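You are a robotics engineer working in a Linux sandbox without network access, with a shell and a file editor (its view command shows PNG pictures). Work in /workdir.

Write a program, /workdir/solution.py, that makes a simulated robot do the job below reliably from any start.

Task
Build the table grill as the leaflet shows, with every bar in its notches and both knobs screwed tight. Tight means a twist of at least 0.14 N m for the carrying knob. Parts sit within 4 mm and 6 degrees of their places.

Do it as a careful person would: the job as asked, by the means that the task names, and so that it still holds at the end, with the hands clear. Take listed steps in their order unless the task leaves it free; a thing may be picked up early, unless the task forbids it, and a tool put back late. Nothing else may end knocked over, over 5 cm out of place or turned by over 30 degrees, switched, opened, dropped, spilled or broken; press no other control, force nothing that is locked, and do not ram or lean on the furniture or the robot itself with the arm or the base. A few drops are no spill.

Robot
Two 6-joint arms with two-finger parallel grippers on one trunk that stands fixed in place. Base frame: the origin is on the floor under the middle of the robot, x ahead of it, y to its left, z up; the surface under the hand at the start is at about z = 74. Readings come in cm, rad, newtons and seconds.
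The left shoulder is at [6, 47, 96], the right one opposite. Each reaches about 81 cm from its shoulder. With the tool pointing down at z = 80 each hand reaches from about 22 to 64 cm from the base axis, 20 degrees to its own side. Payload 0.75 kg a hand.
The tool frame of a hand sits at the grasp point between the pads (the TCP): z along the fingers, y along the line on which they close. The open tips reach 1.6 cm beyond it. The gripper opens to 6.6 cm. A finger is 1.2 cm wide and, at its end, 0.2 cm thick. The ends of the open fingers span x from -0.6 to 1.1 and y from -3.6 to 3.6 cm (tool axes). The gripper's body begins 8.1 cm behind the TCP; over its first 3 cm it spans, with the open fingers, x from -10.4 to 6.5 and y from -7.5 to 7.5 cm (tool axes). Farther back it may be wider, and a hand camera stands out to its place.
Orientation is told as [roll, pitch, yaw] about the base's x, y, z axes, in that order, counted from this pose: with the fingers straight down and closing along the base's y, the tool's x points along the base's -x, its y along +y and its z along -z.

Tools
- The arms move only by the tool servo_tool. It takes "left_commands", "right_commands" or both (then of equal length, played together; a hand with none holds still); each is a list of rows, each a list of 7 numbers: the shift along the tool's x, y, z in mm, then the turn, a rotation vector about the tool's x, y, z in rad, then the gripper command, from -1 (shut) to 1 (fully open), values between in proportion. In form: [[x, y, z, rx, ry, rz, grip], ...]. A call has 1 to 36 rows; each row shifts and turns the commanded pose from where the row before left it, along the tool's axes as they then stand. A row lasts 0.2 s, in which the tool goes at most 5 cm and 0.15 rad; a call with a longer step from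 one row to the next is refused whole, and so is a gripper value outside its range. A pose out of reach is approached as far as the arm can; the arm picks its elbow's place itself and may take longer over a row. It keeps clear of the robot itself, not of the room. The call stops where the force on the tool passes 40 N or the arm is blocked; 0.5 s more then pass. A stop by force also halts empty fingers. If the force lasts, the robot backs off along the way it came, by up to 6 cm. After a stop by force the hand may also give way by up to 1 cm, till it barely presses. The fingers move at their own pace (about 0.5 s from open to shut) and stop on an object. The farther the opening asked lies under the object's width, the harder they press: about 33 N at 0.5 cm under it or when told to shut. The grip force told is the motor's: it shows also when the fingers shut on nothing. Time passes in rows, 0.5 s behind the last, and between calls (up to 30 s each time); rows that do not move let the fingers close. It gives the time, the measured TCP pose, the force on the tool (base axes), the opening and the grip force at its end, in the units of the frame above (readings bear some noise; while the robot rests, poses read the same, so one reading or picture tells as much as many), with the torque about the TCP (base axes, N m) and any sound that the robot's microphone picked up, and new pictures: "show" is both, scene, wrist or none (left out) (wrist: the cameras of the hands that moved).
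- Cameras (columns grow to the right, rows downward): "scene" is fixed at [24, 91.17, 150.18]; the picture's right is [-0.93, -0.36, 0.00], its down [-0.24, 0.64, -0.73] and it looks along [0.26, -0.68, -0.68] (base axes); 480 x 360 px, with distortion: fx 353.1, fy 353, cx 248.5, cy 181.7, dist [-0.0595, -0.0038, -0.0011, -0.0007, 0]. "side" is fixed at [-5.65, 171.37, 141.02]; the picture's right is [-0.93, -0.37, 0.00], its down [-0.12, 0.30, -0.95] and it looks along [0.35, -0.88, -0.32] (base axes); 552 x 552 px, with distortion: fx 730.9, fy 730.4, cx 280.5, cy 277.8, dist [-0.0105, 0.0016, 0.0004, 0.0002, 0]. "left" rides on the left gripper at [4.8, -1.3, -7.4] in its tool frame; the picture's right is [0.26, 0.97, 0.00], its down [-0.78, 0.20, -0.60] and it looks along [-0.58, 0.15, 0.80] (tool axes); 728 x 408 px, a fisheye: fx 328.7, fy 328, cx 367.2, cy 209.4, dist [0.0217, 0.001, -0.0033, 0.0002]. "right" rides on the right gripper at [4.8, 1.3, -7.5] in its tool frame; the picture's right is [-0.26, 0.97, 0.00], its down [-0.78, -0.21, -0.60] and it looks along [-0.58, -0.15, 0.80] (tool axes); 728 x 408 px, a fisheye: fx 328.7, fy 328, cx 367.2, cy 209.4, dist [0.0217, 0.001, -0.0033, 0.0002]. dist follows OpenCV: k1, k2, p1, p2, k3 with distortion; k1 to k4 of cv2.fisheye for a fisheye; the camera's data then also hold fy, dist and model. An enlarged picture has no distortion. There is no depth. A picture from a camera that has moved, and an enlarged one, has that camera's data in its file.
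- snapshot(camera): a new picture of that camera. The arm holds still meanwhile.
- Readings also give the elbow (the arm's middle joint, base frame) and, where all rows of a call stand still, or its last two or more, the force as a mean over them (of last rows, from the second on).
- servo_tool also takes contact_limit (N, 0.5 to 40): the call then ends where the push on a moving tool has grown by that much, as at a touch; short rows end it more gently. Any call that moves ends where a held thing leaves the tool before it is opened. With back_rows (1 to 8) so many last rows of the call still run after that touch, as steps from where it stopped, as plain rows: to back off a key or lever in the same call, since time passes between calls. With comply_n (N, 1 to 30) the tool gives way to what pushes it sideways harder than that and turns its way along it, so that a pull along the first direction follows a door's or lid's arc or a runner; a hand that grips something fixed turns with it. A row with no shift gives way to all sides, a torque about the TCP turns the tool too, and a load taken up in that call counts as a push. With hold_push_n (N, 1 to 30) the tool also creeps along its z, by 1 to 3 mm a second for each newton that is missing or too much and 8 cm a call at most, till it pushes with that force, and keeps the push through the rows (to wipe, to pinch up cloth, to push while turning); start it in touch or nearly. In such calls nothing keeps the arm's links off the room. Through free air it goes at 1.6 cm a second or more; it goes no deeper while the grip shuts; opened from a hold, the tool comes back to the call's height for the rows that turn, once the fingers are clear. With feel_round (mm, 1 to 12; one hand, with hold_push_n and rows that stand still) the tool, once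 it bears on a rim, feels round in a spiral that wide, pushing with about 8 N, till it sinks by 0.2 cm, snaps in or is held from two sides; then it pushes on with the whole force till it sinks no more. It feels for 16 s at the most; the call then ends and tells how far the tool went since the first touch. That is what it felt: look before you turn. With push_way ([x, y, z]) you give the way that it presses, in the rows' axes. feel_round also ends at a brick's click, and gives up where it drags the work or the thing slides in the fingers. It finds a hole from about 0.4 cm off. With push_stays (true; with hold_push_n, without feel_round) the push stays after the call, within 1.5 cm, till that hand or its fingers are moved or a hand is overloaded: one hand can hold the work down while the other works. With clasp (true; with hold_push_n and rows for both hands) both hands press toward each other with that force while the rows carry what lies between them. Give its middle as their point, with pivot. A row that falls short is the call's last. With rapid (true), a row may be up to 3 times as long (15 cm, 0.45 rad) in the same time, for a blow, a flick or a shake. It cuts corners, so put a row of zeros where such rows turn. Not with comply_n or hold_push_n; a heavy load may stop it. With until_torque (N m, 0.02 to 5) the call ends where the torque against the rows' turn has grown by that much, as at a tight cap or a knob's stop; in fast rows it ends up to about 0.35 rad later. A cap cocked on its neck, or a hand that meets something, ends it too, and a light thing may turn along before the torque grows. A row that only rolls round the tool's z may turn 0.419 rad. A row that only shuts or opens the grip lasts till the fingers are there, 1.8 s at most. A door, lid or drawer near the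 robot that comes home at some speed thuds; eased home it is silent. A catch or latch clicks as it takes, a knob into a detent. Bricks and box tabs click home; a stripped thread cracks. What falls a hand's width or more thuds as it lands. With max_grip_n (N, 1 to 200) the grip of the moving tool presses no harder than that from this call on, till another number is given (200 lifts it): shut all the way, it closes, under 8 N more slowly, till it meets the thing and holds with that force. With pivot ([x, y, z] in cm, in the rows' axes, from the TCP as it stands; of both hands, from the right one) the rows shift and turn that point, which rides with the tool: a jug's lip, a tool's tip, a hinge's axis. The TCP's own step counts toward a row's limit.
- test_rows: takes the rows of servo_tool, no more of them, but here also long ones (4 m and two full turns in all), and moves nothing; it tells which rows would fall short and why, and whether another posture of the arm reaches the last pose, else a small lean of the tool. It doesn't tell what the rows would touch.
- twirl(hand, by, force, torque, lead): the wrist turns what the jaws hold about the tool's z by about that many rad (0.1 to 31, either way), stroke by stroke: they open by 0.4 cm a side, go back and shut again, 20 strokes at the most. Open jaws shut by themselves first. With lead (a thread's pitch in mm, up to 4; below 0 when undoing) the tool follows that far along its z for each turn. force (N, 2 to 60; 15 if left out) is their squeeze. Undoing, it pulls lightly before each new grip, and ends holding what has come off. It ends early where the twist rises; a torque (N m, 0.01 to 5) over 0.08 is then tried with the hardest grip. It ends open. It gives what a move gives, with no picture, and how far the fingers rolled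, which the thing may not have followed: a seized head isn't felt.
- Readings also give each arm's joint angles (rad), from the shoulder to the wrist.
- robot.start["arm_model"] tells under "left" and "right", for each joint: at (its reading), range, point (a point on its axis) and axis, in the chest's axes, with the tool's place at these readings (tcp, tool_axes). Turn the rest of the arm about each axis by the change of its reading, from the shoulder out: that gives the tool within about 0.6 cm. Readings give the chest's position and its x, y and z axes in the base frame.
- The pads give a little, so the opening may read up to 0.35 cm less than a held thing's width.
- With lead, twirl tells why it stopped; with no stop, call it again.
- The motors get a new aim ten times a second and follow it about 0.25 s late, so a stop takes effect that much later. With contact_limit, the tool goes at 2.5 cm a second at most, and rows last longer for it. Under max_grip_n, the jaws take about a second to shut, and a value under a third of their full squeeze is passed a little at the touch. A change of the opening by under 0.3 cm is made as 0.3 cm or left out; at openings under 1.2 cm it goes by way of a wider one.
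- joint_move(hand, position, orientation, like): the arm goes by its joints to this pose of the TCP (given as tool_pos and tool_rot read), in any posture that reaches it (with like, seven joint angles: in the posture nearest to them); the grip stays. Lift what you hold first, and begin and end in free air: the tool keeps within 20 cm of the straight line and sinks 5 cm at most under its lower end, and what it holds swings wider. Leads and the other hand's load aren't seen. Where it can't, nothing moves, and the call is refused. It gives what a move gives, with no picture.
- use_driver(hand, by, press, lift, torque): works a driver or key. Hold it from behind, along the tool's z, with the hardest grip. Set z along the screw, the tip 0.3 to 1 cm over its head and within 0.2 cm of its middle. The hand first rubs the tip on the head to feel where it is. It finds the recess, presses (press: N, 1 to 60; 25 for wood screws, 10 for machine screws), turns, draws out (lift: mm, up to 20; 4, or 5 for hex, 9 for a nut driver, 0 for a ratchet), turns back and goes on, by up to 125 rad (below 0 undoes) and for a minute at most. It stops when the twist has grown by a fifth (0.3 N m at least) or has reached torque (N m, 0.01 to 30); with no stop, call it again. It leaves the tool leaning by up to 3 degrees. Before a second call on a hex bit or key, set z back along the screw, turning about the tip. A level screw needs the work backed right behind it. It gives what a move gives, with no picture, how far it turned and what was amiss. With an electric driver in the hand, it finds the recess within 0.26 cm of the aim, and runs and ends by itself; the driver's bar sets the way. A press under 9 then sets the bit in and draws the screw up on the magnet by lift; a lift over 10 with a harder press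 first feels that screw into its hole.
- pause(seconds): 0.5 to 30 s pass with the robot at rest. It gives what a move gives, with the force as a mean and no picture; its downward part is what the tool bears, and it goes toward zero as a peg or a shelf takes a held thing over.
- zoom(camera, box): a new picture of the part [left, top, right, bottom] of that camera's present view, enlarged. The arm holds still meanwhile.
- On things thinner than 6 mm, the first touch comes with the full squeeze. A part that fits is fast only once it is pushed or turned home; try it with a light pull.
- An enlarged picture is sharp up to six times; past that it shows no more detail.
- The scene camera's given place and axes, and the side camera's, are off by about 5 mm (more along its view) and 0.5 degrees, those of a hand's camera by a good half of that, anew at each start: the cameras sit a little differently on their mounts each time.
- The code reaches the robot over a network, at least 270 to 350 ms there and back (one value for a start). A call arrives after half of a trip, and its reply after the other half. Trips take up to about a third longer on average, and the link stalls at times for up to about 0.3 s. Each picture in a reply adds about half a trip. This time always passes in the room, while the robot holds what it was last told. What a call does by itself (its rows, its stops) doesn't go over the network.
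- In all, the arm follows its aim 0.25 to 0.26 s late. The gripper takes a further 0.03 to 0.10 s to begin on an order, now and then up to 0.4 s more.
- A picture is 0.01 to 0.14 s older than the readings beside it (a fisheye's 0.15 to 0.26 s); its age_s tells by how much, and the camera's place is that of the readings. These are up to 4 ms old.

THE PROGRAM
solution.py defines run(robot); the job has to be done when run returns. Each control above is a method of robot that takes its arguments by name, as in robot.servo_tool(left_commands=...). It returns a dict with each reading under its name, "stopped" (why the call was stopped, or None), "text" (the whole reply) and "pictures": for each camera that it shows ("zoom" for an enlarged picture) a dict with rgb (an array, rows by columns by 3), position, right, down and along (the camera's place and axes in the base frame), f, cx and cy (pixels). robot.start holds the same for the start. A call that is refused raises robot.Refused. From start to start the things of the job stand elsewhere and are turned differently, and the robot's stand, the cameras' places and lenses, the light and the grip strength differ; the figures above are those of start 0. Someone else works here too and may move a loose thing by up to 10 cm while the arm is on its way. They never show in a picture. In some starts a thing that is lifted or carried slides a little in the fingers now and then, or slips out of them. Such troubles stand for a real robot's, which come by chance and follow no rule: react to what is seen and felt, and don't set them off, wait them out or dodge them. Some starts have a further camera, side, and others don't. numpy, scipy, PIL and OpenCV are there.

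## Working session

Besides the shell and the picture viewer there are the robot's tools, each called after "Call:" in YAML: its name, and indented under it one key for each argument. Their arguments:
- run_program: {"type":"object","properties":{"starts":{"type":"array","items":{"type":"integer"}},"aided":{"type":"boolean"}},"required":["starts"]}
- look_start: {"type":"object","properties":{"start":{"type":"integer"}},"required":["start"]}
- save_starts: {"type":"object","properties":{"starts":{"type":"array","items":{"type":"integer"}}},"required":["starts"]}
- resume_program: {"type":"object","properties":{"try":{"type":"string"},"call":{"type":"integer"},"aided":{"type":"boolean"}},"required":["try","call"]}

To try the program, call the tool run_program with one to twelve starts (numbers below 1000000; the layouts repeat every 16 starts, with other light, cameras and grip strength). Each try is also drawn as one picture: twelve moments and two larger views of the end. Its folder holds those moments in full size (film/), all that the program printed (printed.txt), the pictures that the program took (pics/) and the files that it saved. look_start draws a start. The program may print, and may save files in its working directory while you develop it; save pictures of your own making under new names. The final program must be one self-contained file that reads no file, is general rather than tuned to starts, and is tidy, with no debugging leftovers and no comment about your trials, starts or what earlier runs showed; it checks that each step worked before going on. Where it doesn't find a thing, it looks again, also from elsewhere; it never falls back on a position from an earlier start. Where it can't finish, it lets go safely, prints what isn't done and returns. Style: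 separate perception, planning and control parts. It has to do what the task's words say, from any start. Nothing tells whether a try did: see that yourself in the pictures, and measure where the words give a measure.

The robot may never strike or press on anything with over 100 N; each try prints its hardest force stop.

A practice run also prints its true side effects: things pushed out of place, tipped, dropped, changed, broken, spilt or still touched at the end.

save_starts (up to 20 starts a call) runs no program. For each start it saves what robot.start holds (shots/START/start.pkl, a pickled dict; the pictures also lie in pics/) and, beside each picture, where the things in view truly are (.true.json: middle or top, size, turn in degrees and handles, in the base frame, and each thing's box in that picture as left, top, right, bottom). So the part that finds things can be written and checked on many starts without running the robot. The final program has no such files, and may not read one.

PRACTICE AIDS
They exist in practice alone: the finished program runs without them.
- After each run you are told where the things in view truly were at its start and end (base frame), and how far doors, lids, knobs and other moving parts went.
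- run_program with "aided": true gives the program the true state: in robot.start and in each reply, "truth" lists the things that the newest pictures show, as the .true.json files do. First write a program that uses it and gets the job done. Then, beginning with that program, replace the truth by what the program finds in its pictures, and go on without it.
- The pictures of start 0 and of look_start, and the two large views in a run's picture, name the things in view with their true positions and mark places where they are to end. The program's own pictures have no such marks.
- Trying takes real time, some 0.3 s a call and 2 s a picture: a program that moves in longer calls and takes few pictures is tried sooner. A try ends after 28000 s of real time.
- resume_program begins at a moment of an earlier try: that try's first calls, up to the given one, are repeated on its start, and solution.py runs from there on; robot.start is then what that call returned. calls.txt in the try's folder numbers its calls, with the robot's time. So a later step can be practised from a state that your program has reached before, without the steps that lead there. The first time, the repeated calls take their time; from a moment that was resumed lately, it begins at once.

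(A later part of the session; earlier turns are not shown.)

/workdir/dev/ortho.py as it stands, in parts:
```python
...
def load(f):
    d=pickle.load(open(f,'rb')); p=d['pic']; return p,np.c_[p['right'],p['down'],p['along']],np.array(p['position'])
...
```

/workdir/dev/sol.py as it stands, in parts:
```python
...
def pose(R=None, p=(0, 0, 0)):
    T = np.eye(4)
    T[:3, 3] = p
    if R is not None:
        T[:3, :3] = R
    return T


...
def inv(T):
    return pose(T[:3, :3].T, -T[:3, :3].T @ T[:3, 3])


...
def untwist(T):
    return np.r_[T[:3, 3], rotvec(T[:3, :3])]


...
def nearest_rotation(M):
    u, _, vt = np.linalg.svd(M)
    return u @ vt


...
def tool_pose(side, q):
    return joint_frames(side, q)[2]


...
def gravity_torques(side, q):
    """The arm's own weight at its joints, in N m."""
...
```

```bash
cd /workdir && cat dev/src/70_control.py dev/t_survey.py; cat dev/sheet.py dev/lay.py
```

```text
# ======================================================================================
# Control
# ======================================================================================

class Arm:
    """One arm: its readings, its command, and what it holds.

    The joints are soft and stick: each stays put until its command leads it by a dead band.  The
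    command is therefore sent that much ahead, with a bias that is learnt from every move.
    """
    BAND = np.array([0.003, 0.012, 0.007, 0.004, 0.006, 0.0035])
    BAND_PER_TORQUE = np.array([0.0, 0.0016, 0.0014, 0.0, 0.0, 0.0])

    def __init__(self, side, start):
        self.side = side
        self.note(start)
        picture = start["pictures"][side]
        camera = pose(nearest_rotation(np.c_[picture["right"], picture["down"], picture["along"]]), picture["position"])
        self.calibration = Calibration(side, inv(tool_pose(side, self.read)) @ camera)
        self.command, self.way, self.bias = self.read.copy(), np.zeros(6), np.zeros(6)
        self.opening = WIDE_OPEN
        self.held, self.hold = None, None

    def note(self, reply):
        R = Rotation.from_euler("xyz", reply[self.side + "_tool_rot"]).as_matrix() @ FINGERS_DOWN
        self.read = joints_for(self.side, pose(R, reply[self.side + "_tool_pos"]))
        self.gap = max(0.0, reply[self.side + "_finger_gap"])

    @property
    def q(self):
        return self.read + self.calibration.offsets(self.read)

    @property
    def T(self):
        return tool_pose(self.side, self.q)

    @property
    def rig(self):
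        if self.held is None:
            return Rig(self.side, self.gap)
        points = self.held.shape.points
        return Rig(self.side, self.gap, apply(self.hold, points[::1 + len(points) // 120]))

    def band(self, read):
        return self.BAND + self.BAND_PER_TORQUE * np.abs(gravity_torques(self.side, read))

    def lead(self, postures):
        """The commands that take the joints through these postures, and the way each slides last."""
        commands, command, way, at = [], self.command, self.way, self.read
        for q in postures:
            goal = q - self.calibration.offsets(q)
            moves = np.abs(goal - at) > np.where((goal - at) * way > 0, 0.0002, 0.0008)
            way, at = np.where(moves, np.sign(goal - at), way), np.where(moves, goal, at)
            command = np.where(moves, goal + self.bias + way * self.band(goal), command)
            commands.append(command)
        return commands, way

    def learn(self, before):
        """After a free move from the reading before: the joints that slid show their bias."""
        lag, band = self.command - self.read, self.band(self.read)
        slid = np.abs(self.read - before) > 0.0015
        self.bias = np.where(slid | (self.way * (lag - self.bias) > band), lag - self.way * band, self.bias)


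def paced(paths, speed):
    """Resamples the arms' paths, which have equally many postures, into rows that ease in and out."""
    lengths = 0
    for side, path in paths.items():
        poses = [tool_pose(side, q) for q in path]
        steps = [untwist(inv(A) @ B) for A, B in zip(poses, poses[1:])]
        lengths = np.maximum(lengths, [max(np.linalg.norm(d[:3]), 32 * np.linalg.norm(d[3:]), 20 * np.abs(b - a).max())
                                       for d, a, b in zip(steps, path, path[1:])])
    covered = np.r_[0, np.cumsum(lengths + 1e-9)]
    pace = np.ones(1)
    while speed * pace.sum() < covered[-1]:
        ramp = np.arange(len(pace) + 1)
        pace = np.minimum(1, np.minimum(0.35 * (ramp + 1), 0.12 * 2.0 ** ramp[::-1]))
    marks = np.cumsum(pace) / pace.sum() * covered[-1]
    return {side: np.stack([np.interp(marks, covered, joint) for joint in np.transpose(path)], 1)
            for side, path in paths.items()}


class Control:
    """Moves the arms and takes the pictures."""

    def __init__(self, robot):
        self.robot = robot
        self.arms = {side: Arm(side, robot.start) for side in SHOULDERS}

    def other(self, arm):
        return self.arms["left" if arm.side == "right" else "right"]

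    def note(self, reply):
        for arm in self.arms.values():
            arm.note(reply)
            if arm.held:
                arm.held.T = arm.T @ arm.hold
        return reply

    def send(self, commands, **options):
        """Plays the arms' joint commands as rows; returns why the robot stopped, or None."""
        arms = [self.arms[side] for side in commands]
        rows, before = [], [arm.command for arm in arms]
        for after in zip(*commands.values()):
            for parts in itertools.count(1):
                poses = [[tool_pose(arm.side, a + t * (b - a)) for t in np.linspace(0, 1, parts + 1)]
                         for arm, a, b in zip(arms, before, after)]
                steps = np.array([[untwist(inv(A) @ B) for A, B in zip(way, way[1:])] for way in poses])
                if np.linalg.norm(steps[..., :3], axis=-1).max() < 4.9 and np.linalg.norm(steps[..., 3:], axis=-1).max() < 0.147:
                    break
            rows += list(steps.transpose(1, 0, 2) * [10, 10, 10, 1, 1, 1])
            before = after
        for first in range(0, len(rows), 36):
            lists = {arm.side + "_commands": [row[i].tolist() + [2 * arm.opening / WIDE_OPEN - 1] for row in rows[first:first + 36]]
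                     for i, arm in enumerate(arms)}
            stopped = self.note(self.robot.servo_tool(**lists, **options))["stopped"]
            if stopped:
                for arm in arms:
                    arm.command, arm.way = arm.read.copy(), np.zeros(6)
                return stopped
        for arm, command in zip(arms, before):
            arm.command = command
        return None

    def follow(self, paths, speed=4.0, free=True):
        """Moves the arms along their paths at this many cm a row; free tells that nothing is touched."""
        commands, before = {}, {side: self.arms[side].read for side in paths}
        for side, postures in paced(paths, speed).items():
            arm = self.arms[side]
            commands[side], arm.way = arm.lead(postures)
            commands[side].append(commands[side][-1])
        stopped = self.send(commands)
        if stopped:
            raise Trouble(f"the arm was stopped: {stopped}")
        if free:
            for side in paths:
                self.arms[side].learn(before[side])

    def slide(self, arm, T, speed=1.5, free=True):
        """Moves the tool straight to a pose."""
        self.follow({arm.side: straight(arm.side, arm.T, T)}, speed, free)

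    def settle(self, arm, T, tolerance=0.06, tries=4):
        """Corrects the tool's pose until it is within the tolerance; returns what is left."""
        for attempt in range(tries + 1):
            off = untwist(inv(T) @ arm.T)
            left = math.hypot(np.linalg.norm(off[:3]), 8 * np.linalg.norm(off[3:]))
            if left < tolerance or attempt == tries:
                return left
            self.slide(arm, T, 1.0)

    def set_fingers(self, openings, force=200):
        for side, opening in openings.items():
            self.arms[side].opening = min(WIDE_OPEN, max(0.0, opening))
        self.send({side: [self.arms[side].command] * 2 for side in openings}, max_grip_n=force)

    def picture(self, arm, window=None):
        """A view from the arm's camera, enlarged where a window of its picture is given."""
        if window is None:
            picture = self.robot.snapshot(camera=arm.side)["pictures"][arm.side]
        else:
            picture = self.robot.zoom(camera=arm.side, box=[int(edge) for edge in window])["pictures"]["zoom"]
        other = self.other(arm)
        return arm.calibration.place(View(picture, arm.side, arm.read, arm.gap, arm_balls(other.side, other.q, other.gap)))


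import pickle, time
def run(robot):
    c = Control(robot); log = []; pics = []; t0 = time.time()
    follow = c.follow
    def logged(paths, speed=4.0, free=True):
        b = {s: (c.arms[s].read.copy(), c.arms[s].bias.copy()) for s in paths}
        follow(paths, speed, free)
        for s in paths:
            a = c.arms[s]; log.append(dict(side=s, before=b[s][0], bias=b[s][1], goal=paths[s][-1], read=a.read.copy(), u=a.command.copy(), way=a.way.copy()))
    c.follow = logged
    class Rec:
        def __getattr__(s, k):
            f = getattr(robot, k)
            if k not in ('snapshot', 'zoom'): return f
            def g(**kw):
                r = f(**kw); s.last = list(r['pictures'].values())[0]; return r
            return g
    c.robot = Rec()
    def shot(arm, tag, window=None):
        v = c.picture(arm, window); p = dict(c.robot.last); p['rgb'] = cv2.imencode('.png', p['rgb'])[1]
        pics.append(dict(tag=tag, pic=p, side=v.side, read=v.read, gap=arm.gap, balls=v.balls)); return v
    def go(arm, q):
        o = c.other(arm); way = route(arm.rig, arm.q, q, Obstacles([], o.rig.balls(o.q)))
        if way is None: print('no route'); return False
        c.follow({arm.side: [a + t * (b - a) for a, b in zip(way, way[1:]) for t in np.linspace(0, 1, 12)]}); return True
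    def look(arm, eye, target, roll, tag, zoom=False):
        qs = aimed(arm.side, arm.calibration.mount, np.array(eye, float), np.array(target, float))
        qs = [q for q in qs if tool_pose(arm.side, q)[2, 3] > 88]
        if not qs: print('no posture', tag); return
        q = min(qs, key=lambda q: abs(wrap(q[5] - q[0] - roll)) + .3 * abs(q[3]))
        if go(arm, q): shot(arm, tag, [244, 110, 484, 350] if zoom else None)
    fb = [t for t in robot.start['truth'] if t['name'] == 'grill firebox'][0]; X = np.r_[fb['centre'][:2], 77]
    park = {s: joints_for(s, pose(FINGERS_DOWN @ about(2, 0), [30, 45 * k, 108])) for s, k in (('left', 1), ('right', -1))}
    for side, k in (('right', -1), ('left', 1)): go(c.arms[side], park[side])
    for side, k in (('left', 1), ('right', -1)):
        arm = c.arms[side]
        for i, (eye, tg) in enumerate([((28, 48, 112), (45, 56, 74)), ((40, 42, 112), (60, 50, 74)), ((25, 32, 112), (38, 36, 74)), ((40, 24, 112), (60, 28, 74)), ((25, 16, 112), (36, 17, 74)), ((27, 4, 114), (45, 0, 74))]):
            look(arm, np.multiply(eye, [1, k, 1]), np.multiply(tg, [1, k, 1]), 0, f'S{side[0]}{i}')
        home = math.atan2(k * 47 - X[1], 6 - X[0])
        for i, (az, el, d, roll) in enumerate([(.7, 1.0, 30, -.8), (0, 1.2, 32, .9), (-.7, .9, 30, 0), (0, .75, 30, -1.2), (.3, 1.1, 26, 1.6)]):
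            look(arm, X + d * bearing(home + k * az, el), X, k * roll, f'C{side[0]}{i}')
        print(side, 'survey done', time.time() - t0)
        rng = np.random.default_rng(1)
        for i in range(8):
            while True:
                T = pose(about(2, rng.uniform(-1.5, 1.5)) @ about(1, rng.uniform(-.5, .3)) @ FINGERS_DOWN, [rng.uniform(28, 45), k * rng.uniform(-8, 20), 92]); q = joints_for(side, shifted(T, 5 * UP))
                if joint_room(q) > .08: break
            go(arm, q); e = []
            for dz in (0, 0, 0, 0, -1, -2):
                G = shifted(T, dz * UP); c.slide(arm, G, 1.0); d = untwist(inv(G) @ arm.T); w = arm.T[:3, 3] - G[:3, 3]; e.append('%.1f/%.1f/%.2f' % (10 * np.hypot(*w[:2]), 10 * w[2], np.degrees(np.linalg.norm(d[3:]))))
            print(side, *e)
        print(time.time() - t0); go(arm, park[side])
    st = {k: v for k, v in robot.start.items()}
    pickle.dump(dict(log=log, pics=pics, start=st), open('survey.pkl', 'wb'))
import sys,cv2,numpy as np
# usage: sheet.py dir cols size gamma names...
d=sys.argv[1]; cols=int(sys.argv[2]); sz=int(sys.argv[3]); g=float(sys.argv[4]); names=sys.argv[5:]
ims=[]
for n in names:
    im=cv2.imread(f'{d}/{n}.png' if not n.endswith(('.png','.jpg')) else f'{d}/{n}')
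    if im is None: print('missing',n); continue
    im=(255*(im/255.)**g).astype(np.uint8)
    im=cv2.resize(im,(sz,int(sz*im.shape[0]/im.shape[1])),interpolation=cv2.INTER_AREA if sz<im.shape[1] else cv2.INTER_CUBIC)
    cv2.putText(im,n[-28:],(4,16),0,.55,(0,255,255),1); ims.append(im)
H=max(i.shape[0] for i in ims)
ims=[np.pad(i,((0,H-i.shape[0]),(0,0),(0,0))) for i in ims]
while len(ims)%cols: ims.append(np.zeros_like(ims[0]))
cv2.imwrite('/workdir/v.png',np.vstack([np.hstack(ims[i:i+cols]) for i in range(0,len(ims),cols)]))
import pickle,json,glob,numpy as np,cv2
L={}
for s in range(16):
    seen=[]
    for f in glob.glob(f'/workdir/shots/{s}/pics/*.true.json'):
        j=json.load(open(f)); j=j if isinstance(j,list) else j.get('things',j)
        for t in j:
            if not any(t['name']==u['name'] and np.allclose(t['centre'],u['centre'],atol=.2) for u in seen): seen.append(t)
    L[s]=seen
pickle.dump(L,open('layouts.pkl','wb'))
if __name__=='__main__':
    ims=[]; k=3.6
    for s in range(16):
        im=np.full((int(75*k),int(135*k),3),235,'u1'); P=lambda x,y:(int((65-y)*k),int((85-x)*k))
        for sy in (47,-47): cv2.circle(im,P(6,sy),int(60*k),(170,170,170),1); cv2.circle(im,P(6,sy),int(74*k),(210,210,210),1)
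        for x in (20,30,40,50,60,70): cv2.putText(im,str(x),(0,P(x,0)[1]),0,.3,(0,0,0))
        for t in L[s]:
            a=np.radians(t['yaw']); R=np.array([[np.cos(a),-np.sin(a)],[np.sin(a),np.cos(a)]]); w,h=t['size'][:2]
            c=np.array([[-w,-h],[w,-h],[w,h],[-w,h]])/2@R.T+t['centre'][:2]
            col={'grill firebox':(60,60,60),'fire brick':(90,170,220),'end frame':(0,0,220),'notched bearer':(120,120,120),'grill bar':(200,50,0),'grease cup':(0,200,200),'grease gutter':(150,150,0)}[t['name']]
            cv2.fillPoly(im,[np.array([P(*p) for p in c])],col)
        cv2.putText(im,'%d (%d)'%(s,len(L[s])),(30,14),0,.5,(0,0,255)); cv2.rectangle(im,(0,0),(im.shape[1]-1,im.shape[0]-1),(0,0,0)); ims.append(im)
    cv2.imwrite('/workdir/v.png',np.vstack([np.hstack(ims[i:i+4]) for i in range(0,16,4)]))
```

View /workdir/start0/pics/000_scene.png

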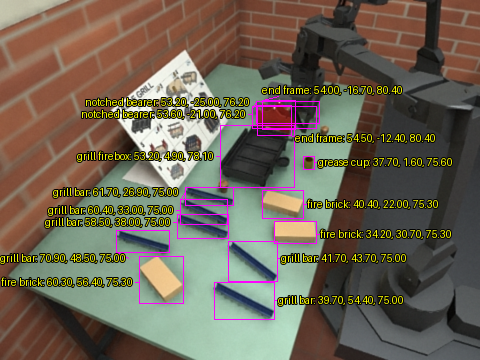

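```bash
cd /workdir/dev && export OMP_NUM_THREADS=1 && cat > a_log.py <<'E'
import pickle,numpy as np
from sol import *
np.set_printoptions(precision=1,suppress=True,linewidth=200)
for run in ('010_start3','010_start4'):
    D=pickle.load(open(f'../runs/{run}/survey.pkl','rb'))
    print(run,len(D['log']))
    for l in D['log'][13:45]:
        print(l['side'][0],'move',1000*(l['read']-l['before']),'lag',1000*(l['u']-l['read']),'way',l['way'].astype(int),'tau',gravity_torques(l['side'],l['read'])[1:3])
    break
E
python3 a_log.py
```

```text
010_start3 138
l move [  381.7  -701.4   905.7  -641.   -339.6 -1258.4] lag [  3.1 -17.5   4.1  -1.9   2.1  -2.7] way [ 1 -1  1 -1 -1 -1] tau [5.7 3.4]
l move [   5.4   86.6   73.8    4.5 -132.3   40.5] lag [-2.3 17.   5.   6.2 -2.9 -1.3] way [ 1  1  1  1 -1  1] tau [6.  3.2]
l move [-10.4 -15.5   1.5   0.2  -5.5  -6.9] lag [ -4.  -18.9   4.7   5.9  -2.3  -7.1] way [-1 -1  1  1 -1 -1] tau [5.9 3.2]
l move [ 3.3 14.7  0.6  1.  -1.4  3.8] lag [ 3.1 16.7  4.1  4.9 -1.  -2.7] way [ 1  1  1  1 -1  1] tau [6.  3.2]
l move [  2.8 -13.5 -12.8  -8.1   8.1  -9.1] lag [  1.4 -20.4  -6.5   5.    3.5  -3.3] way [ 1 -1 -1 -1  1 -1] tau [6.  3.3]
l move [ -5.4  26.6  40.2  14.4 -43.6  14.2] lag [-0.8 15.9  4.4  4.2 -0.5  1.8] way [-1  1  1  1 -1  1] tau [6.  3.1]
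l move [  7.6   7.3   3.9 -16.3 -20.4  11.9] lag [ 1.3 16.3  3.3  2.  -1.  -6.1] way [ 1  1  1 -1 -1  1] tau [6.  3.1]
l move [-143.7  402.2 -924.3  263.6  180.5  367.6] lag [-0.2 10.7 -4.5 -1.5  3.4  8.6] way [-1  1 -1  1  1  1] tau [8.6 3.8]
l move [   7.2    1.9  171.6  -19.1 -162.5   11.2] lag [  3.1   9.1  13.5  -0.  -12.6   3.3] way [ 1  1  1 -1 -1  1] tau [8.5 3.7]
l move [ -3.6  -7.4 -20.4  14.1 -10.8  -3.8] lag [ -2.  -36.4   2.9   3.1  -5.8  -5.1] way [-1 -1 -1  1 -1 -1] tau [8.6 3.8]
l move [  2.3  10.   35.  -12.   16.5   0.2] lag [ 2.6 10.8  6.3  2.4 -3.5 -6.8] way [ 1  1  1 -1  1 -1] tau [8.5 3.7]
l move [ -4.6 -15.8 -34.8  18.1 -21.6  -6.7] lag [ -0.3 -28.9  -4.4  -0.6  -3.6  -1.6] way [-1 -1 -1  1 -1 -1] tau [8.5 3.8]
l move [  6.1  29.3  56.7 -19.3 -24.    5. ] lag [ 2.6 10.8 -0.   0.3  3.4  3.6] way [ 1  1  1 -1 -1  1] tau [8.6 3.7]
l move [ -3.4 -11.8   0.   14.6 -11.9  -5.3] lag [ -3.  -33.4   0.7   3.1  -5.6  -1.3] way [-1 -1  1  1 -1 -1] tau [8.5 3.7]
l move [-117.3 -224.4  220.9  406.   -25.2 -930.8] lag [ -1.6 -26.4   2.2   0.5   0.8  -3.8] way [-1 -1  1  1 -1 -1] tau [7.6 3.7]
l move [   5.    56.2   98.5   18.7 -119.1  -70.7] lag [ 0.5 15.3  3.6  7.  -0.1 -6.6] way [ 1  1  1  1 -1 -1] tau [7.7 3.6]
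l move [ -7.3 -13.8   2.   11.3  -2.4  -8.4] lag [ -1.8 -26.4   3.1   2.2   1.4  -1.1] way [-1 -1  1  1 -1 -1] tau [7.7 3.6]
l move [ 3.7 12.2  6.  -7.1  3.   0.6] lag [ 4.2 17.  -2.9 -3.5 11.9 10.8] way [ 1  1  1 -1  1  1] tau [7.7 3.6]
l move [  2.2  -8.  -27.8   4.5   0.8  16. ] lag [  2.  -28.9  -5.6   2.4  -2.4  -0.3] way [ 1 -1 -1  1 -1  1] tau [7.7 3.6]
l move [ -4.8  16.9  56.3   5.3 -31.8 -32.3] lag [-1.4 17.  -0.8  1.4  3.4 -0.5] way [-1  1  1  1 -1 -1] tau [7.7 3.5]
l move [  5.6  12.7 -22.2   1.  -12.1   0.5] lag [ 1.6 13.9 -7.5  6.6 -2.2 -8.8] way [ 1  1 -1  1 -1 -1] tau [7.8 3.6]
l move [  34.    84.  -440.5 -557.8  628.8  904. ] lag [  1.6  16.4 -13.6  -2.9  10.8  -1.4] way [ 1  1 -1 -1  1  1] tau [8.2 3.6]
l move [   0.3   23.7  134.7   -2.9 -149.8    7.5] lag [ 1.3 10.8  8.4 -1.1 -5.2  0.4] way [ 1  1  1 -1 -1  1] tau [8.2 3.5]
l move [  0.9 -17.7  -4.2   8.7 -12.9   0.3] lag [  0.4 -27.5 -13.3  -0.1   3.6   2.1] way [ 1 -1 -1  1 -1  1] tau [8.2 3.6]
l move [ -0.4  19.8   9.7 -15.1  17.8   5.8] lag [-5.1 14.9  3.2  0.1  6.7 -2. ] way [-1  1  1 -1  1  1] tau [8.2 3.5]
l move [ -3.4 -17.5 -15.   17.2 -16.1 -12.7] lag [ -2.4 -25.7 -13.2  -1.    1.9  -0.3] way [-1 -1 -1  1 -1 -1] tau [8.2 3.6]
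l move [  4.7  29.4  32.  -17.1 -19.4  16. ] lag [ 1.4 11.7  7.8 -0.9  0.1  1. ] way [ 1  1  1 -1 -1  1] tau [8.2 3.5]
l move [ -3.6 -15.6  22.6  13.7 -31.4  -4.2] lag [ -3.1 -28.1   2.2   1.3   2.   -5.9] way [-1 -1  1  1 -1 -1] tau [8.2 3.5]
l move [-102.3 -113.9  -34.3   54.2 -152.   472.4] lag [ -1.4 -27.4  -8.4  -3.3   0.6   5.8] way [-1 -1 -1  1 -1  1] tau [8.  3.8]
l move [   6.2   34.   154.   -12.  -154.8    8.7] lag [ 0.1 16.3 -3.3 -3.9  5.2  2.2] way [ 1  1  1 -1 -1  1] tau [8.  3.7]
l move [ -7.4 -11.2 -41.1   9.4  20.1  -5.1] lag [ -3.  -27.9  -5.9   2.    1.7  -3.2] way [-1 -1 -1  1  1 -1] tau [8.  3.7]
l move [  4.5  14.5  36.5  -4.3 -24.    4.2] lag [ 1.5 12.5  3.6 -3.9 -1.8  1.3] way [ 1  1  1 -1 -1  1] tau [8.  3.7]
```

```bash
cd /workdir/dev && export OMP_NUM_THREADS=1 && python3 -c "import matplotlib; print(matplotlib.__version__)"; cat > a_log.py <<'E'
import pickle,numpy as np,cv2
from sol import *
np.set_printoptions(precision=1,suppress=True,linewidth=200)
im=np.full((2*360,3*400,3),255,'u1')
for ri,run in enumerate(('010_start3','010_start4')):
    D=pickle.load(open(f'../runs/{run}/survey.pkl','rb'))
    for l in D['log']:
        mv=1000*(l['read']-l['before']); lag=1000*(l['u']-l['read'])
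        for j in range(6):
            x=np.sign(mv[j])*np.log10(1+abs(mv[j]))/3.3*190+200+400*(j%3); y=180-lag[j]*(4.5 if j==1 else 9)+360*(j//3)
            cv2.circle(im,(int(x),int(y)),2,[(255,0,0),(0,160,0),(0,0,255),(0,150,200)][2*ri+(l['side']=='left')],-1)
for j in range(6):
    ox,oy=400*(j%3),360*(j//3)
    cv2.rectangle(im,(ox,oy),(ox+399,oy+359),(0,0,0)); cv2.line(im,(ox,oy+180),(ox+399,oy+180),(150,150,150)); cv2.line(im,(ox+200,oy),(ox+200,oy+359),(150,150,150))
    for v in (-10,10): cv2.line(im,(ox,int(oy+180-v*(4.5 if j==1 else 9))),(ox+399,int(oy+180-v*(4.5 if j==1 else 9))),(220,220,220))
    for v in (-100,-10,10,100): x=int(np.sign(v)*np.log10(1+abs(v))/3.3*190+200+ox); cv2.line(im,(x,oy),(x,oy+359),(220,220,220))
cv2.imwrite('../v.png',im)
E
python3 a_log.py
```

```text
Traceback (most recent call last):
  File "<string>", line 1, in <module>
    import matplotlib; print(matplotlib.__version__)
    ^^^^^^^^^^^^^^^^^
ModuleNotFoundError: No module named 'matplotlib'
```

View /workdir/v.png

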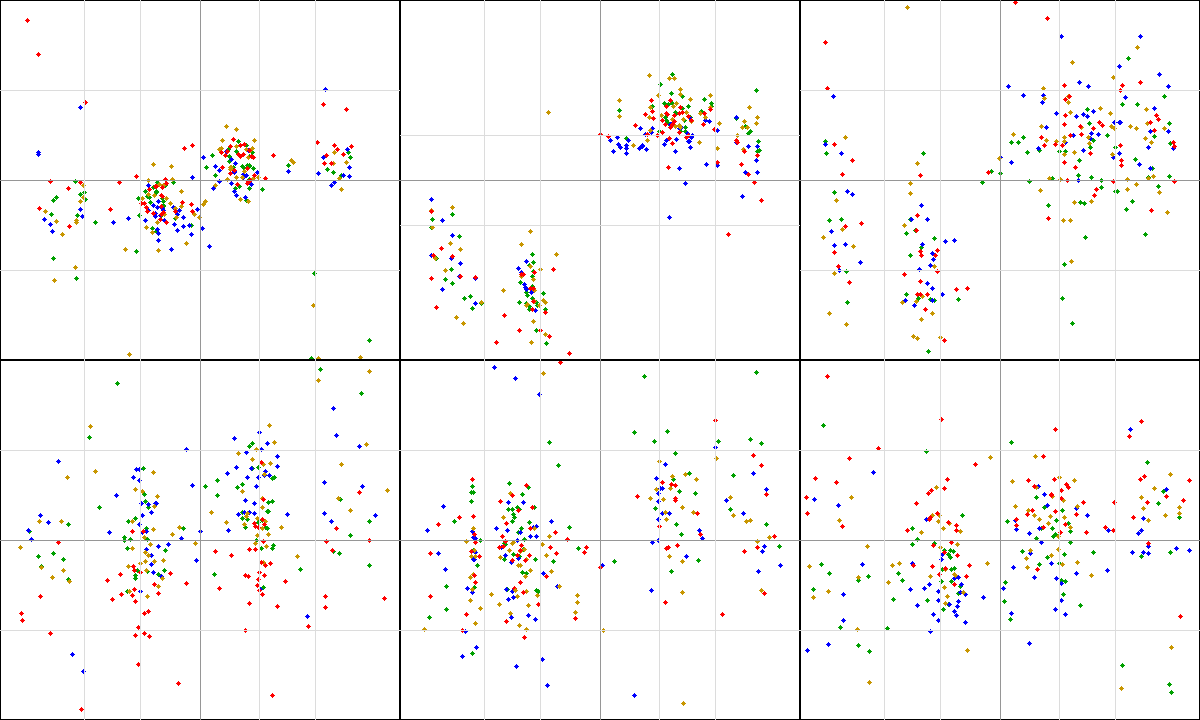

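```bash
cd /workdir/dev && export OMP_NUM_THREADS=1 && cat > a2.py <<'E'
import pickle,numpy as np,cv2
from sol import *
np.set_printoptions(precision=2,suppress=True,linewidth=200)
D=pickle.load(open(f'../runs/010_start3/survey.pkl','rb'))
st=D['start']; print({k:(v if not isinstance(v,(dict,list)) or len(str(v))<200 else '...') for k,v in st.items() if k!='text'})
print(st['arm_model']['left'])
M0={}
for p in D['pics']:
    c=p['pic']; cam=pose(nearest_rotation(np.c_[c['right'],c['down'],c['along']]),c['position'])
    M=inv(tool_pose(p['side'],p['read']))@cam
    M0.setdefault(p['side'],M); d=untwist(inv(M0[p['side']])@M)
    print(p['tag'],10*d[:3],1000*d[3:],c['position'],c['right'])
print({k:v for k,v in c.items() if k!='rgb'})
E
python3 a2.py; ls ../runs/009_start3 ../runs/008_start3; head -c 1500 ../runs/009_start3/printed.txt
```

```text
{'stopped': None, 'clock': 0.0, 'left_tool_pos': [34.53, 7.96, 103.05], 'left_tool_rot': [0.01, 0.007, 0.0], 'left_force': [0.4, -0.4, 0.6], 'left_ft_torque': [-0.01, -0.01, -0.01], 'left_finger_gap': 6.6, 'left_grip_force': 0.1, 'left_joint angles': [0.941, 0.464, 0.0, 1.012, 0.0, 1.679, 0.939], 'left_elbow': [17.08, 31.91, 120.2], 'right_tool_pos': [36.17, -21.01, 101.72], 'right_tool_rot': [-0.01, 0.01, 0.002], 'right_force': [-0.6, -0.1, -0.8], 'right_ft_torque': [0.02, 0.01, 0.02], 'right_finger_gap': 6.6, 'right_grip_force': 0.0, 'right_joint angles': [0.712, 0.147, 0.0, 1.527, 0.0, 1.482, 0.71], 'right_elbow': [13.8, -40.3, 124.8], 'chest position': [0.01, 0.0, 95.99], 'chest axes': [[1.0, 0.0, 0.0], [0.0, 1.0, 0.0], [0.0, 0.0, 1.0]], 'truth': '...', 'pictures': '...', 'arm_model': '...'}
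{'at': [0.94038, 0.46391, 0.0, 1.01159, -0.00052, 1.67918, 0.93899], 'range': [[-3.05433, 3.05433], [-1.81514, 1.22173], [0.0, 0.0], [0.03491, 3.10669], [-3.05433, 3.05433], [-1.8326, 2.19911], [-3.05433, 3.05433]], 'point': [[6.0, 47.0, -4.8], [6.0, 47.0, 0.0], [6.0, 47.0, 0.0], [17.05, 31.86, 24.17], [28.79, 15.77, 26.07], [34.65, 7.73, 27.02], [34.58, 7.85, 16.55]], 'axis': [[0.0, 0.0, -1.0], [0.8078, 0.5894, 0.0], [0.0, 0.0, 0.0], [0.8078, 0.5894, 0.0], [-0.5868, 0.8041, -0.0952], [0.8078, 0.5895, 0.0006], [0.0073, -0.0109, 0.9999]], 'slides': [False, False, False, False, False, False, False], 'tcp': [34.52, 7.95, 7.05], 'tool_axes': [[-1.0, 0.0006, 0.0065], [0.0007, 0.9999, 0.0109], [-0.0065, 0.0109, -0.9999]]}
Sl0 [0. 0. 0.] [0. 0. 0.] [ 28.36  47.94 112.02] [-0.2   0.97  0.15]
Sl1 [-0.3  -0.1   0.21] [-1.61 -0.15 -0.23] [ 40.1   41.76 111.85] [-0.25  0.96  0.11]
Sl2 [-0.27  0.31  0.21] [0.15 1.62 0.11] [ 24.7   32.24 112.22] [-0.19  0.98  0.07]
Sl3 [-0.1  -0.37  0.15] [-1.2   0.7  -0.25] [ 40.36  23.8  111.47] [-0.26  0.97  0.01]
Sl4 [-0.29 -0.06  0.17] [-0.7   0.97 -0.87] [ 24.53  16.23 112.16] [-0.27  0.96 -0.03]
Sl5 [-0.47 -0.13  0.08] [-0.28  0.5  -1.11] [ 27.4    3.7  113.56] [-0.31  0.93 -0.19]
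Cl0 [ 0.03 -0.19  0.22] [-0.84 -1.04 -1.94] [ 24.78   2.63 102.28] [-0.63  0.63 -0.45]
Cl1 [-0.29 -0.26 -0.32] [-1.29  0.17  0.52] [ 34.1    7.63 106.5 ] [ 0.31  0.93 -0.19]
Cl2 [-0.6  -0.09  0.13] [ 1.35 -0.26 -2.51] [ 41.9   16.9  100.77] [-0.78  0.52 -0.33]
Cl3 [-0.34 -0.16  0.1 ] [-0.85 -0.17 -0.46] [27.96 16.24 97.59] [ 0.45  0.81 -0.38]
Cl4 [-0.26 -0.29 -0.07] [-0.09  1.38  0.82] [31.33  5.22 99.72] [0.92 0.15 0.36]
Sr0 [0. 0. 0.] [0. 0. 0.] [ 28.31 -48.12 111.85] [ 0.19  0.97 -0.15]
Sr1 [-0.04  0.22 -0.06] [ 0.62 -0.04  0.96] [ 40.14 -41.81 111.89] [ 0.24  0.96 -0.11]
Sr2 [-0.2   0.03  0.06] [-0.    0.19  1.42] [ 24.66 -32.07 112.12] [ 0.19  0.98 -0.07]
Sr3 [ 0.1  -0.05  0.17] [-0.61  0.12  1.48] [ 40.25 -23.87 111.4 ] [ 0.25  0.97 -0.02]
Sr4 [ 0.22  0.09 -0.09] [0.15 0.93 1.8 ] [ 24.76 -16.18 112.23] [0.26 0.96 0.03]
Sr5 [-0.36  0.05  0.01] [-0.4   0.98  1.85] [ 27.34  -3.67 113.5 ] [0.3  0.93 0.19]
Cr0 [ 0.14 -0.02 -0.14] [ 0.87 -0.33  0.83] [ 24.47  -5.65 102.54] [0.64 0.61 0.46]
Cr1 [ 0.04 -0.02 -0.23] [-0.13  0.79  0.96] [ 33.74 -10.71 106.4 ] [-0.55  0.83  0.1 ]
Cr2 [-0.21  0.1  -0.28] [-0.75  1.21  1.04] [ 41.25 -20.38 100.99] [0.79 0.5  0.35]
Cr3 [-0.41  0.26  0.06] [2.46 0.77 0.75] [ 27.18 -19.3   97.45] [-0.41  0.82  0.39]
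Cr4 [-0.08  0.24  0.06] [ 0.54 -1.15 -0.14] [31.09 -8.39 99.53] [-0.92  0.1  -0.37]
{'position': array([31.09, -8.39, 99.53]), 'right': array([-0.92,  0.1 , -0.37]), 'down': array([0.04, 0.98, 0.17]), 'along': array([ 0.39,  0.14, -0.91]), 'f': 328.7, 'cx': 367.2, 'cy': 209.4, 'fy': 328.0, 'dist': array([ 0.02,  0.  , -0.  ,  0.  ]), 'model': 'fisheye', 'age_s': 0.186}
../runs/008_start3:
Vl00.pkl
Vl00.png
Vl01.pkl
Vl01.png
Vl02.pkl
Vl02.png
Vl03.pkl
Vl03.png
Vl04.pkl
Vl04.png
Vl05.pkl
Vl05.png
Vl06.pkl
Vl06.png
Vl07.pkl
Vl07.png
Vl08.pkl
Vl08.png
Vl09.pkl
Vl09.png
Vl10.pkl
Vl10.png
Vl11.pkl
Vl11.png
Vl12.pkl
Vl12.png
Vl13.pkl
Vl13.png
Vr00.pkl
Vr00.png
Vr01.pkl
Vr01.png
Vr02.pkl
Vr02.png
Vr03.pkl
Vr03.png
Vr04.pkl
Vr04.png
Vr05.pkl
Vr05.png
Vr06.pkl
Vr06.png
Vr07.pkl
Vr07.png
Vr08.pkl
Vr08.png
Vr09.pkl
Vr09.png
Vr10.pkl
Vr10.png
Vr11.pkl
Vr11.png
Vr12.pkl
Vr12.png
Vr13.pkl
Vr13.png
calls.txt
film
film.png
log.pkl
pics
printed.txt
solution.py

../runs/009_start3:
a0.pkl
a0.png
a1.pkl
a1.png
a2.pkl
a2.png
a3.pkl
a3.png
a4.pkl
a4.png
a5.pkl
a5.png
a6.pkl
a6.png
a7.pkl
a7.png
calls.txt
film
film.png
pics
printed.txt
solution.py
go right [ 25. -40. 105.] [0. 0. 0.] -> [25.18, -39.73, 105.03] [0.007, -0.002, 0.002] [1.7, 0.9, 1.1] None
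go left [41.65 10.17 85.9 ] [0.    0.    0.017] -> [41.44, 9.81, 86.79] [-0.009, -0.003, 0.014] [0.5, -0.6, 0.4] None
go left [41.65 10.17 85.9 ] [0.    0.    0.017] -> [41.71, 10.14, 85.92] [-0.009, -0.003, 0.021] [0.8, -1.6, 1.0] None
go left [41.65 10.17 77.9 ] [0.    0.    0.017] -> [41.74, 10.28, 78.07] [-0.002, 0.002, 0.021] [-0.4, 1.4, 6.1] None
clock: 10.2
left_tool_pos: [41.71, 10.12, 78.04]
left_tool_rot: [-0.006, 0.001, 0.033]
left_force: [-1.9, 1.3, 4.5]
left_mean force: [-2.11, 0.63, 4.31]
left_ft_torque: [-0.19, -0.01, 0.36]
left_finger_gap: 2.75
left_grip_force: 30.8
left_joint angles: [0.799, 0.782, 0.0, 1.314, 0.007, 1.044, 0.829]
left_elbow: [23.72, 28.79, 113.1]
right_tool_pos: [25.13, -39.81, 105.03]
right_tool_rot: [0.007, -0.001, -0.002]
right_force: [3.1, 1.7, 1.5]
right_mean force: [2.59, 1.45, 1.38]
right_ft_torque: [0.07, -0.07, -0.02]
right_finger_gap: 6.6
right_grip_force: 0.1
right_joint angles: [0.353, -0.517, 0.0, 2.089, 0.007, 1.566, 0.354]
right_elbow: [-2.99, -50.3, 125.01]
left joints allow a turn about the tool's z of: [3.84, -2.094]
chest position: [0.01, 0.0, 95.99]
chest axes: [[1.0, 0.0, 0.0001], [0.0, 1.0, 0.0], [-0.0001, 0.0, 1.0]]
[41.34, 10.66, 78.1] [-0.7, -0.4, -9.2] [-0.44, -0.11, 0.34] None
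[40.98, 11.08, 78.39] [1.7, -3.2, -10.0] [-0.44, -0.17, 0.47] None
[40.83, 11.26, 79.18] [2.7, -4.3, -13.2] [-0.12, -0.19, 0.37] None
```

```bash
cd /workdir/dev && export OMP_NUM_THREADS=1 && cat > a3.py <<'E'
import pickle,numpy as np,cv2
from sol import *
np.set_printoptions(precision=2,suppress=True,linewidth=200)
for run in ('010_start3','010_start4'):
  D=pickle.load(open(f'../runs/{run}/survey.pkl','rb'))
  for side in ('left','right'):
    L=[l for l in D['log'] if l['side']==side and np.abs(l['read']-l['before']).max()<.25]
    lag=np.array([l['u']-l['read'] for l in L]); way=np.array([l['way'] for l in L]); tau=np.array([gravity_torques(side,l['read']) for l in L])
    res=np.zeros_like(lag); out=[]
    for j in range(6):
        A=np.c_[np.ones(len(L)),way[:,j]]
        if j in (1,): A=np.c_[A,tau[:,j]-7,way[:,j]*(tau[:,j]-7)]
        c=np.linalg.lstsq(A,lag[:,j],rcond=None)[0]; res[:,j]=lag[:,j]-A@c; out.append(1000*c)
    print(run,side,len(L),*out,'sd',1000*res.std(0))
    print(np.corrcoef(res.T))
    cart=np.array([untwist(inv(tool_pose(side,l['read']))@tool_pose(side,l['read']+r)) for l,r in zip(L,res)])
    print('cart sd mm',10*cart[:,:3].std(0),'mrad',1000*cart[:,3:].std(0), 'autocorr',[round(np.corrcoef(res[1:,j],res[:-1,j])[0,1],2) for j in range(6)])
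E
python3 a3.py; head -30 ../runs/010_start3/calls.txt | cut -c1-220
```

```text
010_start3 left 49 [-0.82  1.74] [-4.01 19.21 -1.82  1.49] [-5.18  5.74] [1.96 2.02] [4.15 3.19] [-2.2  1.6] sd [2.28 3.24 6.22 4.01 4.86 3.8 ]
[[ 1.    0.09  0.01 -0.65 -0.11  0.66]
 [ 0.09  1.   -0.81 -0.19  0.77  0.17]
 [ 0.01 -0.81  1.    0.18 -0.85 -0.12]
 [-0.65 -0.19  0.18  1.   -0.12 -0.69]
 [-0.11  0.77 -0.85 -0.12  1.    0.1 ]
 [ 0.66  0.17 -0.12 -0.69  0.1   1.  ]]
cart sd mm [0.7  0.82 1.01] mrad [4.17 3.34 2.75] autocorr [np.float64(0.48), np.float64(0.54), np.float64(0.65), np.float64(0.37), np.float64(0.43), np.float64(0.08)]
010_start3 right 48 [-1.74  2.23] [-10.3   18.73  -4.82   2.26] [-0.26  8.57] [3.91 2.9 ] [-0.54  3.47] [-3.45  2.11] sd [2.29 3.22 5.55 3.93 5.11 3.89]
[[ 1.   -0.08 -0.17 -0.63  0.25  0.74]
 [-0.08  1.   -0.47 -0.11  0.45 -0.02]
 [-0.17 -0.47  1.    0.4  -0.88 -0.12]
 [-0.63 -0.11  0.4   1.   -0.44 -0.69]
 [ 0.25  0.45 -0.88 -0.44  1.    0.23]
 [ 0.74 -0.02 -0.12 -0.69  0.23  1.  ]]
cart sd mm [0.88 0.63 1.45] mrad [4.14 3.76 2.37] autocorr [np.float64(0.18), np.float64(0.55), np.float64(0.56), np.float64(0.46), np.float64(0.55), np.float64(0.11)]
010_start4 left 49 [-0.79  2.07] [-3.01 18.74 -3.47  2.21] [-2.68  6.32] [2.24 2.29] [-0.92  2.96] [-0.11  1.89] sd [3.13 3.95 6.67 4.09 4.97 4.6 ]
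[[ 1.    0.27  0.09 -0.75 -0.21  0.85]
 [ 0.27  1.   -0.79 -0.25  0.65  0.2 ]
 [ 0.09 -0.79  1.   -0.03 -0.88  0.14]
 [-0.75 -0.25 -0.03  1.    0.25 -0.74]
 [-0.21  0.65 -0.88  0.25  1.   -0.27]
 [ 0.85  0.2   0.14 -0.74 -0.27  1.  ]]
cart sd mm [0.84 0.87 1.05] mrad [4.34 2.98 2.47] autocorr [np.float64(0.49), np.float64(0.36), np.float64(0.36), np.float64(0.57), np.float64(0.14), np.float64(0.53)]
010_start4 right 48 [0.17 1.94] [-7.61 20.06 -2.67  1.71] [-2.87  7.98] [-4.76  2.03] [1.03 2.13] [2.76 1.71] sd [2.1  3.19 5.32 4.07 4.08 3.52]
[[ 1.   -0.16 -0.11 -0.5   0.3   0.61]
 [-0.16  1.   -0.73 -0.07  0.47 -0.14]
 [-0.11 -0.73  1.    0.34 -0.82 -0.08]
 [-0.5  -0.07  0.34  1.   -0.34 -0.63]
 [ 0.3   0.47 -0.82 -0.34  1.    0.07]
 [ 0.61 -0.14 -0.08 -0.63  0.07  1.  ]]
cart sd mm [0.91 0.78 1.02] mrad [3.48 2.81 2.69] autocorr [np.float64(-0.01), np.float64(0.22), np.float64(0.39), np.float64(0.42), np.float64(0.15), np.float64(0.06)]
1 2.9 s servo_tool
2 6.8 s servo_tool
3 9.1 s servo_tool
4 9.5 s snapshot
5 12.3 s servo_tool
6 12.7 s snapshot
7 15.8 s servo_tool
8 16.1 s snapshot
9 19.2 s servo_tool
10 19.5 s snapshot
11 22.4 s servo_tool
12 22.8 s snapshot
13 25.5 s servo_tool
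14 25.9 s snapshot
15 28.8 s servo_tool
16 29.1 s snapshot
17 33.1 s servo_tool
18 33.4 s snapshot
19 37.5 s servo_tool
20 37.9 s snapshot
21 42.4 s servo_tool
22 42.8 s snapshot
23 46.9 s servo_tool
24 47.3 s snapshot
25 52.0 s servo_tool
26 54.9 s servo_tool
27 56.2 s servo_tool
28 57.5 s servo_tool
29 58.8 s servo_tool
30 60.9 s servo_tool
```

```bash
cd /workdir/dev && export OMP_NUM_THREADS=1 && cat > a4.py <<'E'
import pickle,numpy as np,cv2,glob
from sol import *
np.set_printoptions(precision=1,suppress=True,linewidth=200)
L=pickle.load(open('../runs/008_start3/log.pkl','rb')); print(type(L),len(L)); x=L[0] if isinstance(L,list) else L
print(x.keys() if isinstance(x,dict) else x)
p=pickle.load(open('../runs/008_start3/Vl03.pkl','rb')); print(p.keys())
E
python3 a4.py; sed -n 1,200p base0.py | head -120
```

```text
<class 'list'> 86
dict_keys(['a', 'tag', 'qc', 'q', 'pos', 'rot', 'F', 'M', 'text'])
dict_keys(['cam', 'pic', 'last', 'r'])
import numpy as np, cv2, pickle, time
from scipy.spatial.transform import Rotation as Rot
R0=np.diag([-1.,1.,-1.])
def rpy2R(r): return Rot.from_euler('xyz',r).as_matrix()@R0
def R2rpy(R): return Rot.from_matrix(R@R0.T).as_euler('xyz')
def Rx(a): c,s=np.cos(a),np.sin(a); return np.array([[1,0,0],[0,c,-s],[0,s,c]])
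def Ry(a): c,s=np.cos(a),np.sin(a); return np.array([[c,0,s],[0,1,0],[-s,0,c]])
def Rz(a): c,s=np.cos(a),np.sin(a); return np.array([[c,-s,0],[s,c,0],[0,0,1]])
SG={'left':-1,'right':1}
SH={'left':np.array([6,47,96.]),'right':np.array([6,-47,96.])}
def fk(h,q):
    s=SG[h]; A=Rz(s*q[0]); R=A@Ry(q[1]+q[3])@Rz(s*q[4])@Ry(q[5])@Rz(s*q[6])
    return SH[h]+A@(Ry(q[1])@[6,0,30]+Ry(q[1]+q[3])@[0,0,30])+20*R[:,2],R
def ik(h,p,R):
    s=SG[h]; w=p-20*R[:,2]-SH[h]; az=np.arctan2(w[1],w[0]); r=np.hypot(w[0],w[1]); d=np.linalg.norm(w)
    a,b=np.hypot(6,30),30.
    c=(d*d-a*a-b*b)/(2*a*b)
    if c>0.985: return None
    e=np.arccos(c); off=np.arctan2(6,30)
    q2=np.arctan2(r,w[2])-np.arctan2(b*np.sin(e),a+b*np.cos(e))-off; q4=e+off
    M=(Rz(az)@Ry(q2+q4)).T@R
    q6=np.arccos(np.clip(M[2,2],-1,1)); q5=np.arctan2(M[1,2],M[0,2]); q7=np.arctan2(M[2,1],-M[2,0])
    if q6>2.15 or abs(q5)>3 or abs(q7)>3 or q2>1.2 or q2<-1.8: return None
    return np.array([s*az,q2,0,q4,s*q5,q6,s*q7])
CAMP={'left':np.array([4.8,-1.3,-7.4]),'right':np.array([4.8,1.3,-7.5])}
CAMR={'left':np.array([[.26,.97,0],[-.78,.20,-.6],[-.58,.15,.8]]).T,'right':np.array([[-.26,.97,0],[-.78,-.21,-.6],[-.58,-.15,.8]]).T}
for k in CAMR:
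    u,_,vt=np.linalg.svd(CAMR[k]); CAMR[k]=u@vt
def fish(Xc):
    Xc=np.atleast_2d(Xc); r=np.hypot(Xc[:,0],Xc[:,1])+1e-9; t=np.arctan2(r,Xc[:,2]); td=t*(1+.0217*t**2+.001*t**4-.0033*t**6+.0002*t**8)
    return np.c_[367.2+328.7*td*Xc[:,0]/r,209.4+328*td*Xc[:,1]/r]
class H:
    def __init__(s,robot):
        s.r=robot; s.last=robot.start; s.g={'left':1.,'right':1.}; s.log=[]
    def pose(s,h): return np.array(s.last[h+'_tool_pos']),rpy2R(s.last[h+'_tool_rot'])
    def rows(s,h,p,R,step=3.,ang=.12):
        p0,Ra=s.pose(h); rv=Rot.from_matrix(Ra.T@R).as_rotvec()
        n=int(max(1,np.ceil(np.linalg.norm(p-p0)/step),np.ceil(np.linalg.norm(rv)/ang)))
        rows=[];Rc=Ra
        for i in range(n):
            rows.append([float(v) for v in list(Rc.T@(p-p0)/n*10)+list(rv/n)]+[s.g[h]]); Rc=Rc@Rot.from_rotvec(rv/n).as_matrix()
        return rows
    def go(s,h,p,rpy,quiet=False,**k):
        p=np.array(p,float); R=rpy2R(rpy) if np.ndim(rpy)==1 else rpy
        rows=s.rows(h,p,R)
        for i in range(0,len(rows),36):
            s.last=s.r.servo_tool(**{h+'_commands':rows[i:i+36]},**k)
        if not quiet: print('go',h,p.round(2),R2rpy(R).round(3),'->',s.last[h+'_tool_pos'],s.last[h+'_tool_rot'],s.last[h+'_force'],s.last['stopped'])
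    def snap(s,cam,name):
        r=s.r.snapshot(camera=cam); p=r['pictures'][cam]; s.keep(name,p,r,cam); return p
    def zoom(s,cam,box,name):
        r=s.r.zoom(camera=cam,box=[int(b) for b in box]); p=r['pictures']['zoom']; s.keep(name,p,r,cam); return p
    def zoomat(s,h,X,half,name):
        p,R=s.pose(h); u,v=fish(CAMR[h].T@(R.T@(np.array(X)-p)-CAMP[h]))[0]
        u=np.clip(u,half,728-half); v=np.clip(v,half,408-half)
        return s.zoom(h,[u-half,v-half,u+half,v+half],name)
    def view(s,h,X,az,el,dist,zmin=88):
        """camera at azimuth az, elevation el (deg) seen from X"""
        az,el=np.radians([az,el]); d=-np.array([np.cos(az)*np.cos(el),np.sin(az)*np.cos(el),np.sin(el)])
        c=np.array(X)-dist*d; best=None
        v=CAMR[h]@np.array([0.03,0.02,1.]); v/=np.linalg.norm(v)
        A=Rot.align_vectors([d],[v])[0].as_matrix()
        for a in np.arange(0,6.28,.1):
            R=Rot.from_rotvec(d*a).as_matrix()@A; p=c-R@CAMP[h]; q=ik(h,p,R)
            if q is None or p[2]<zmin or (p-20*R[:,2])[2]<zmin+8: continue
            cost=np.linalg.norm(Rot.from_matrix(R@R0.T).as_rotvec())+.3*abs(q[4])
            if best is None or cost<best[0]: best=(cost,p,R)
        if best is None: print('no view',h,X,np.degrees([az,el]),dist); return False
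        s.go(h,best[1],best[2],quiet=True); s.go(h,best[1],best[2],quiet=True); return True
    def keep(s,name,p,r,cam):
        cv2.imwrite(name+'.png',p['rgb'][:,:,::-1])
        pickle.dump(dict(cam=cam,pic=p,last={k:v for k,v in s.last.items() if k!='pictures'},r={k:v for k,v in r.items() if k!='pictures'}),open(name+'.pkl','wb'))
```

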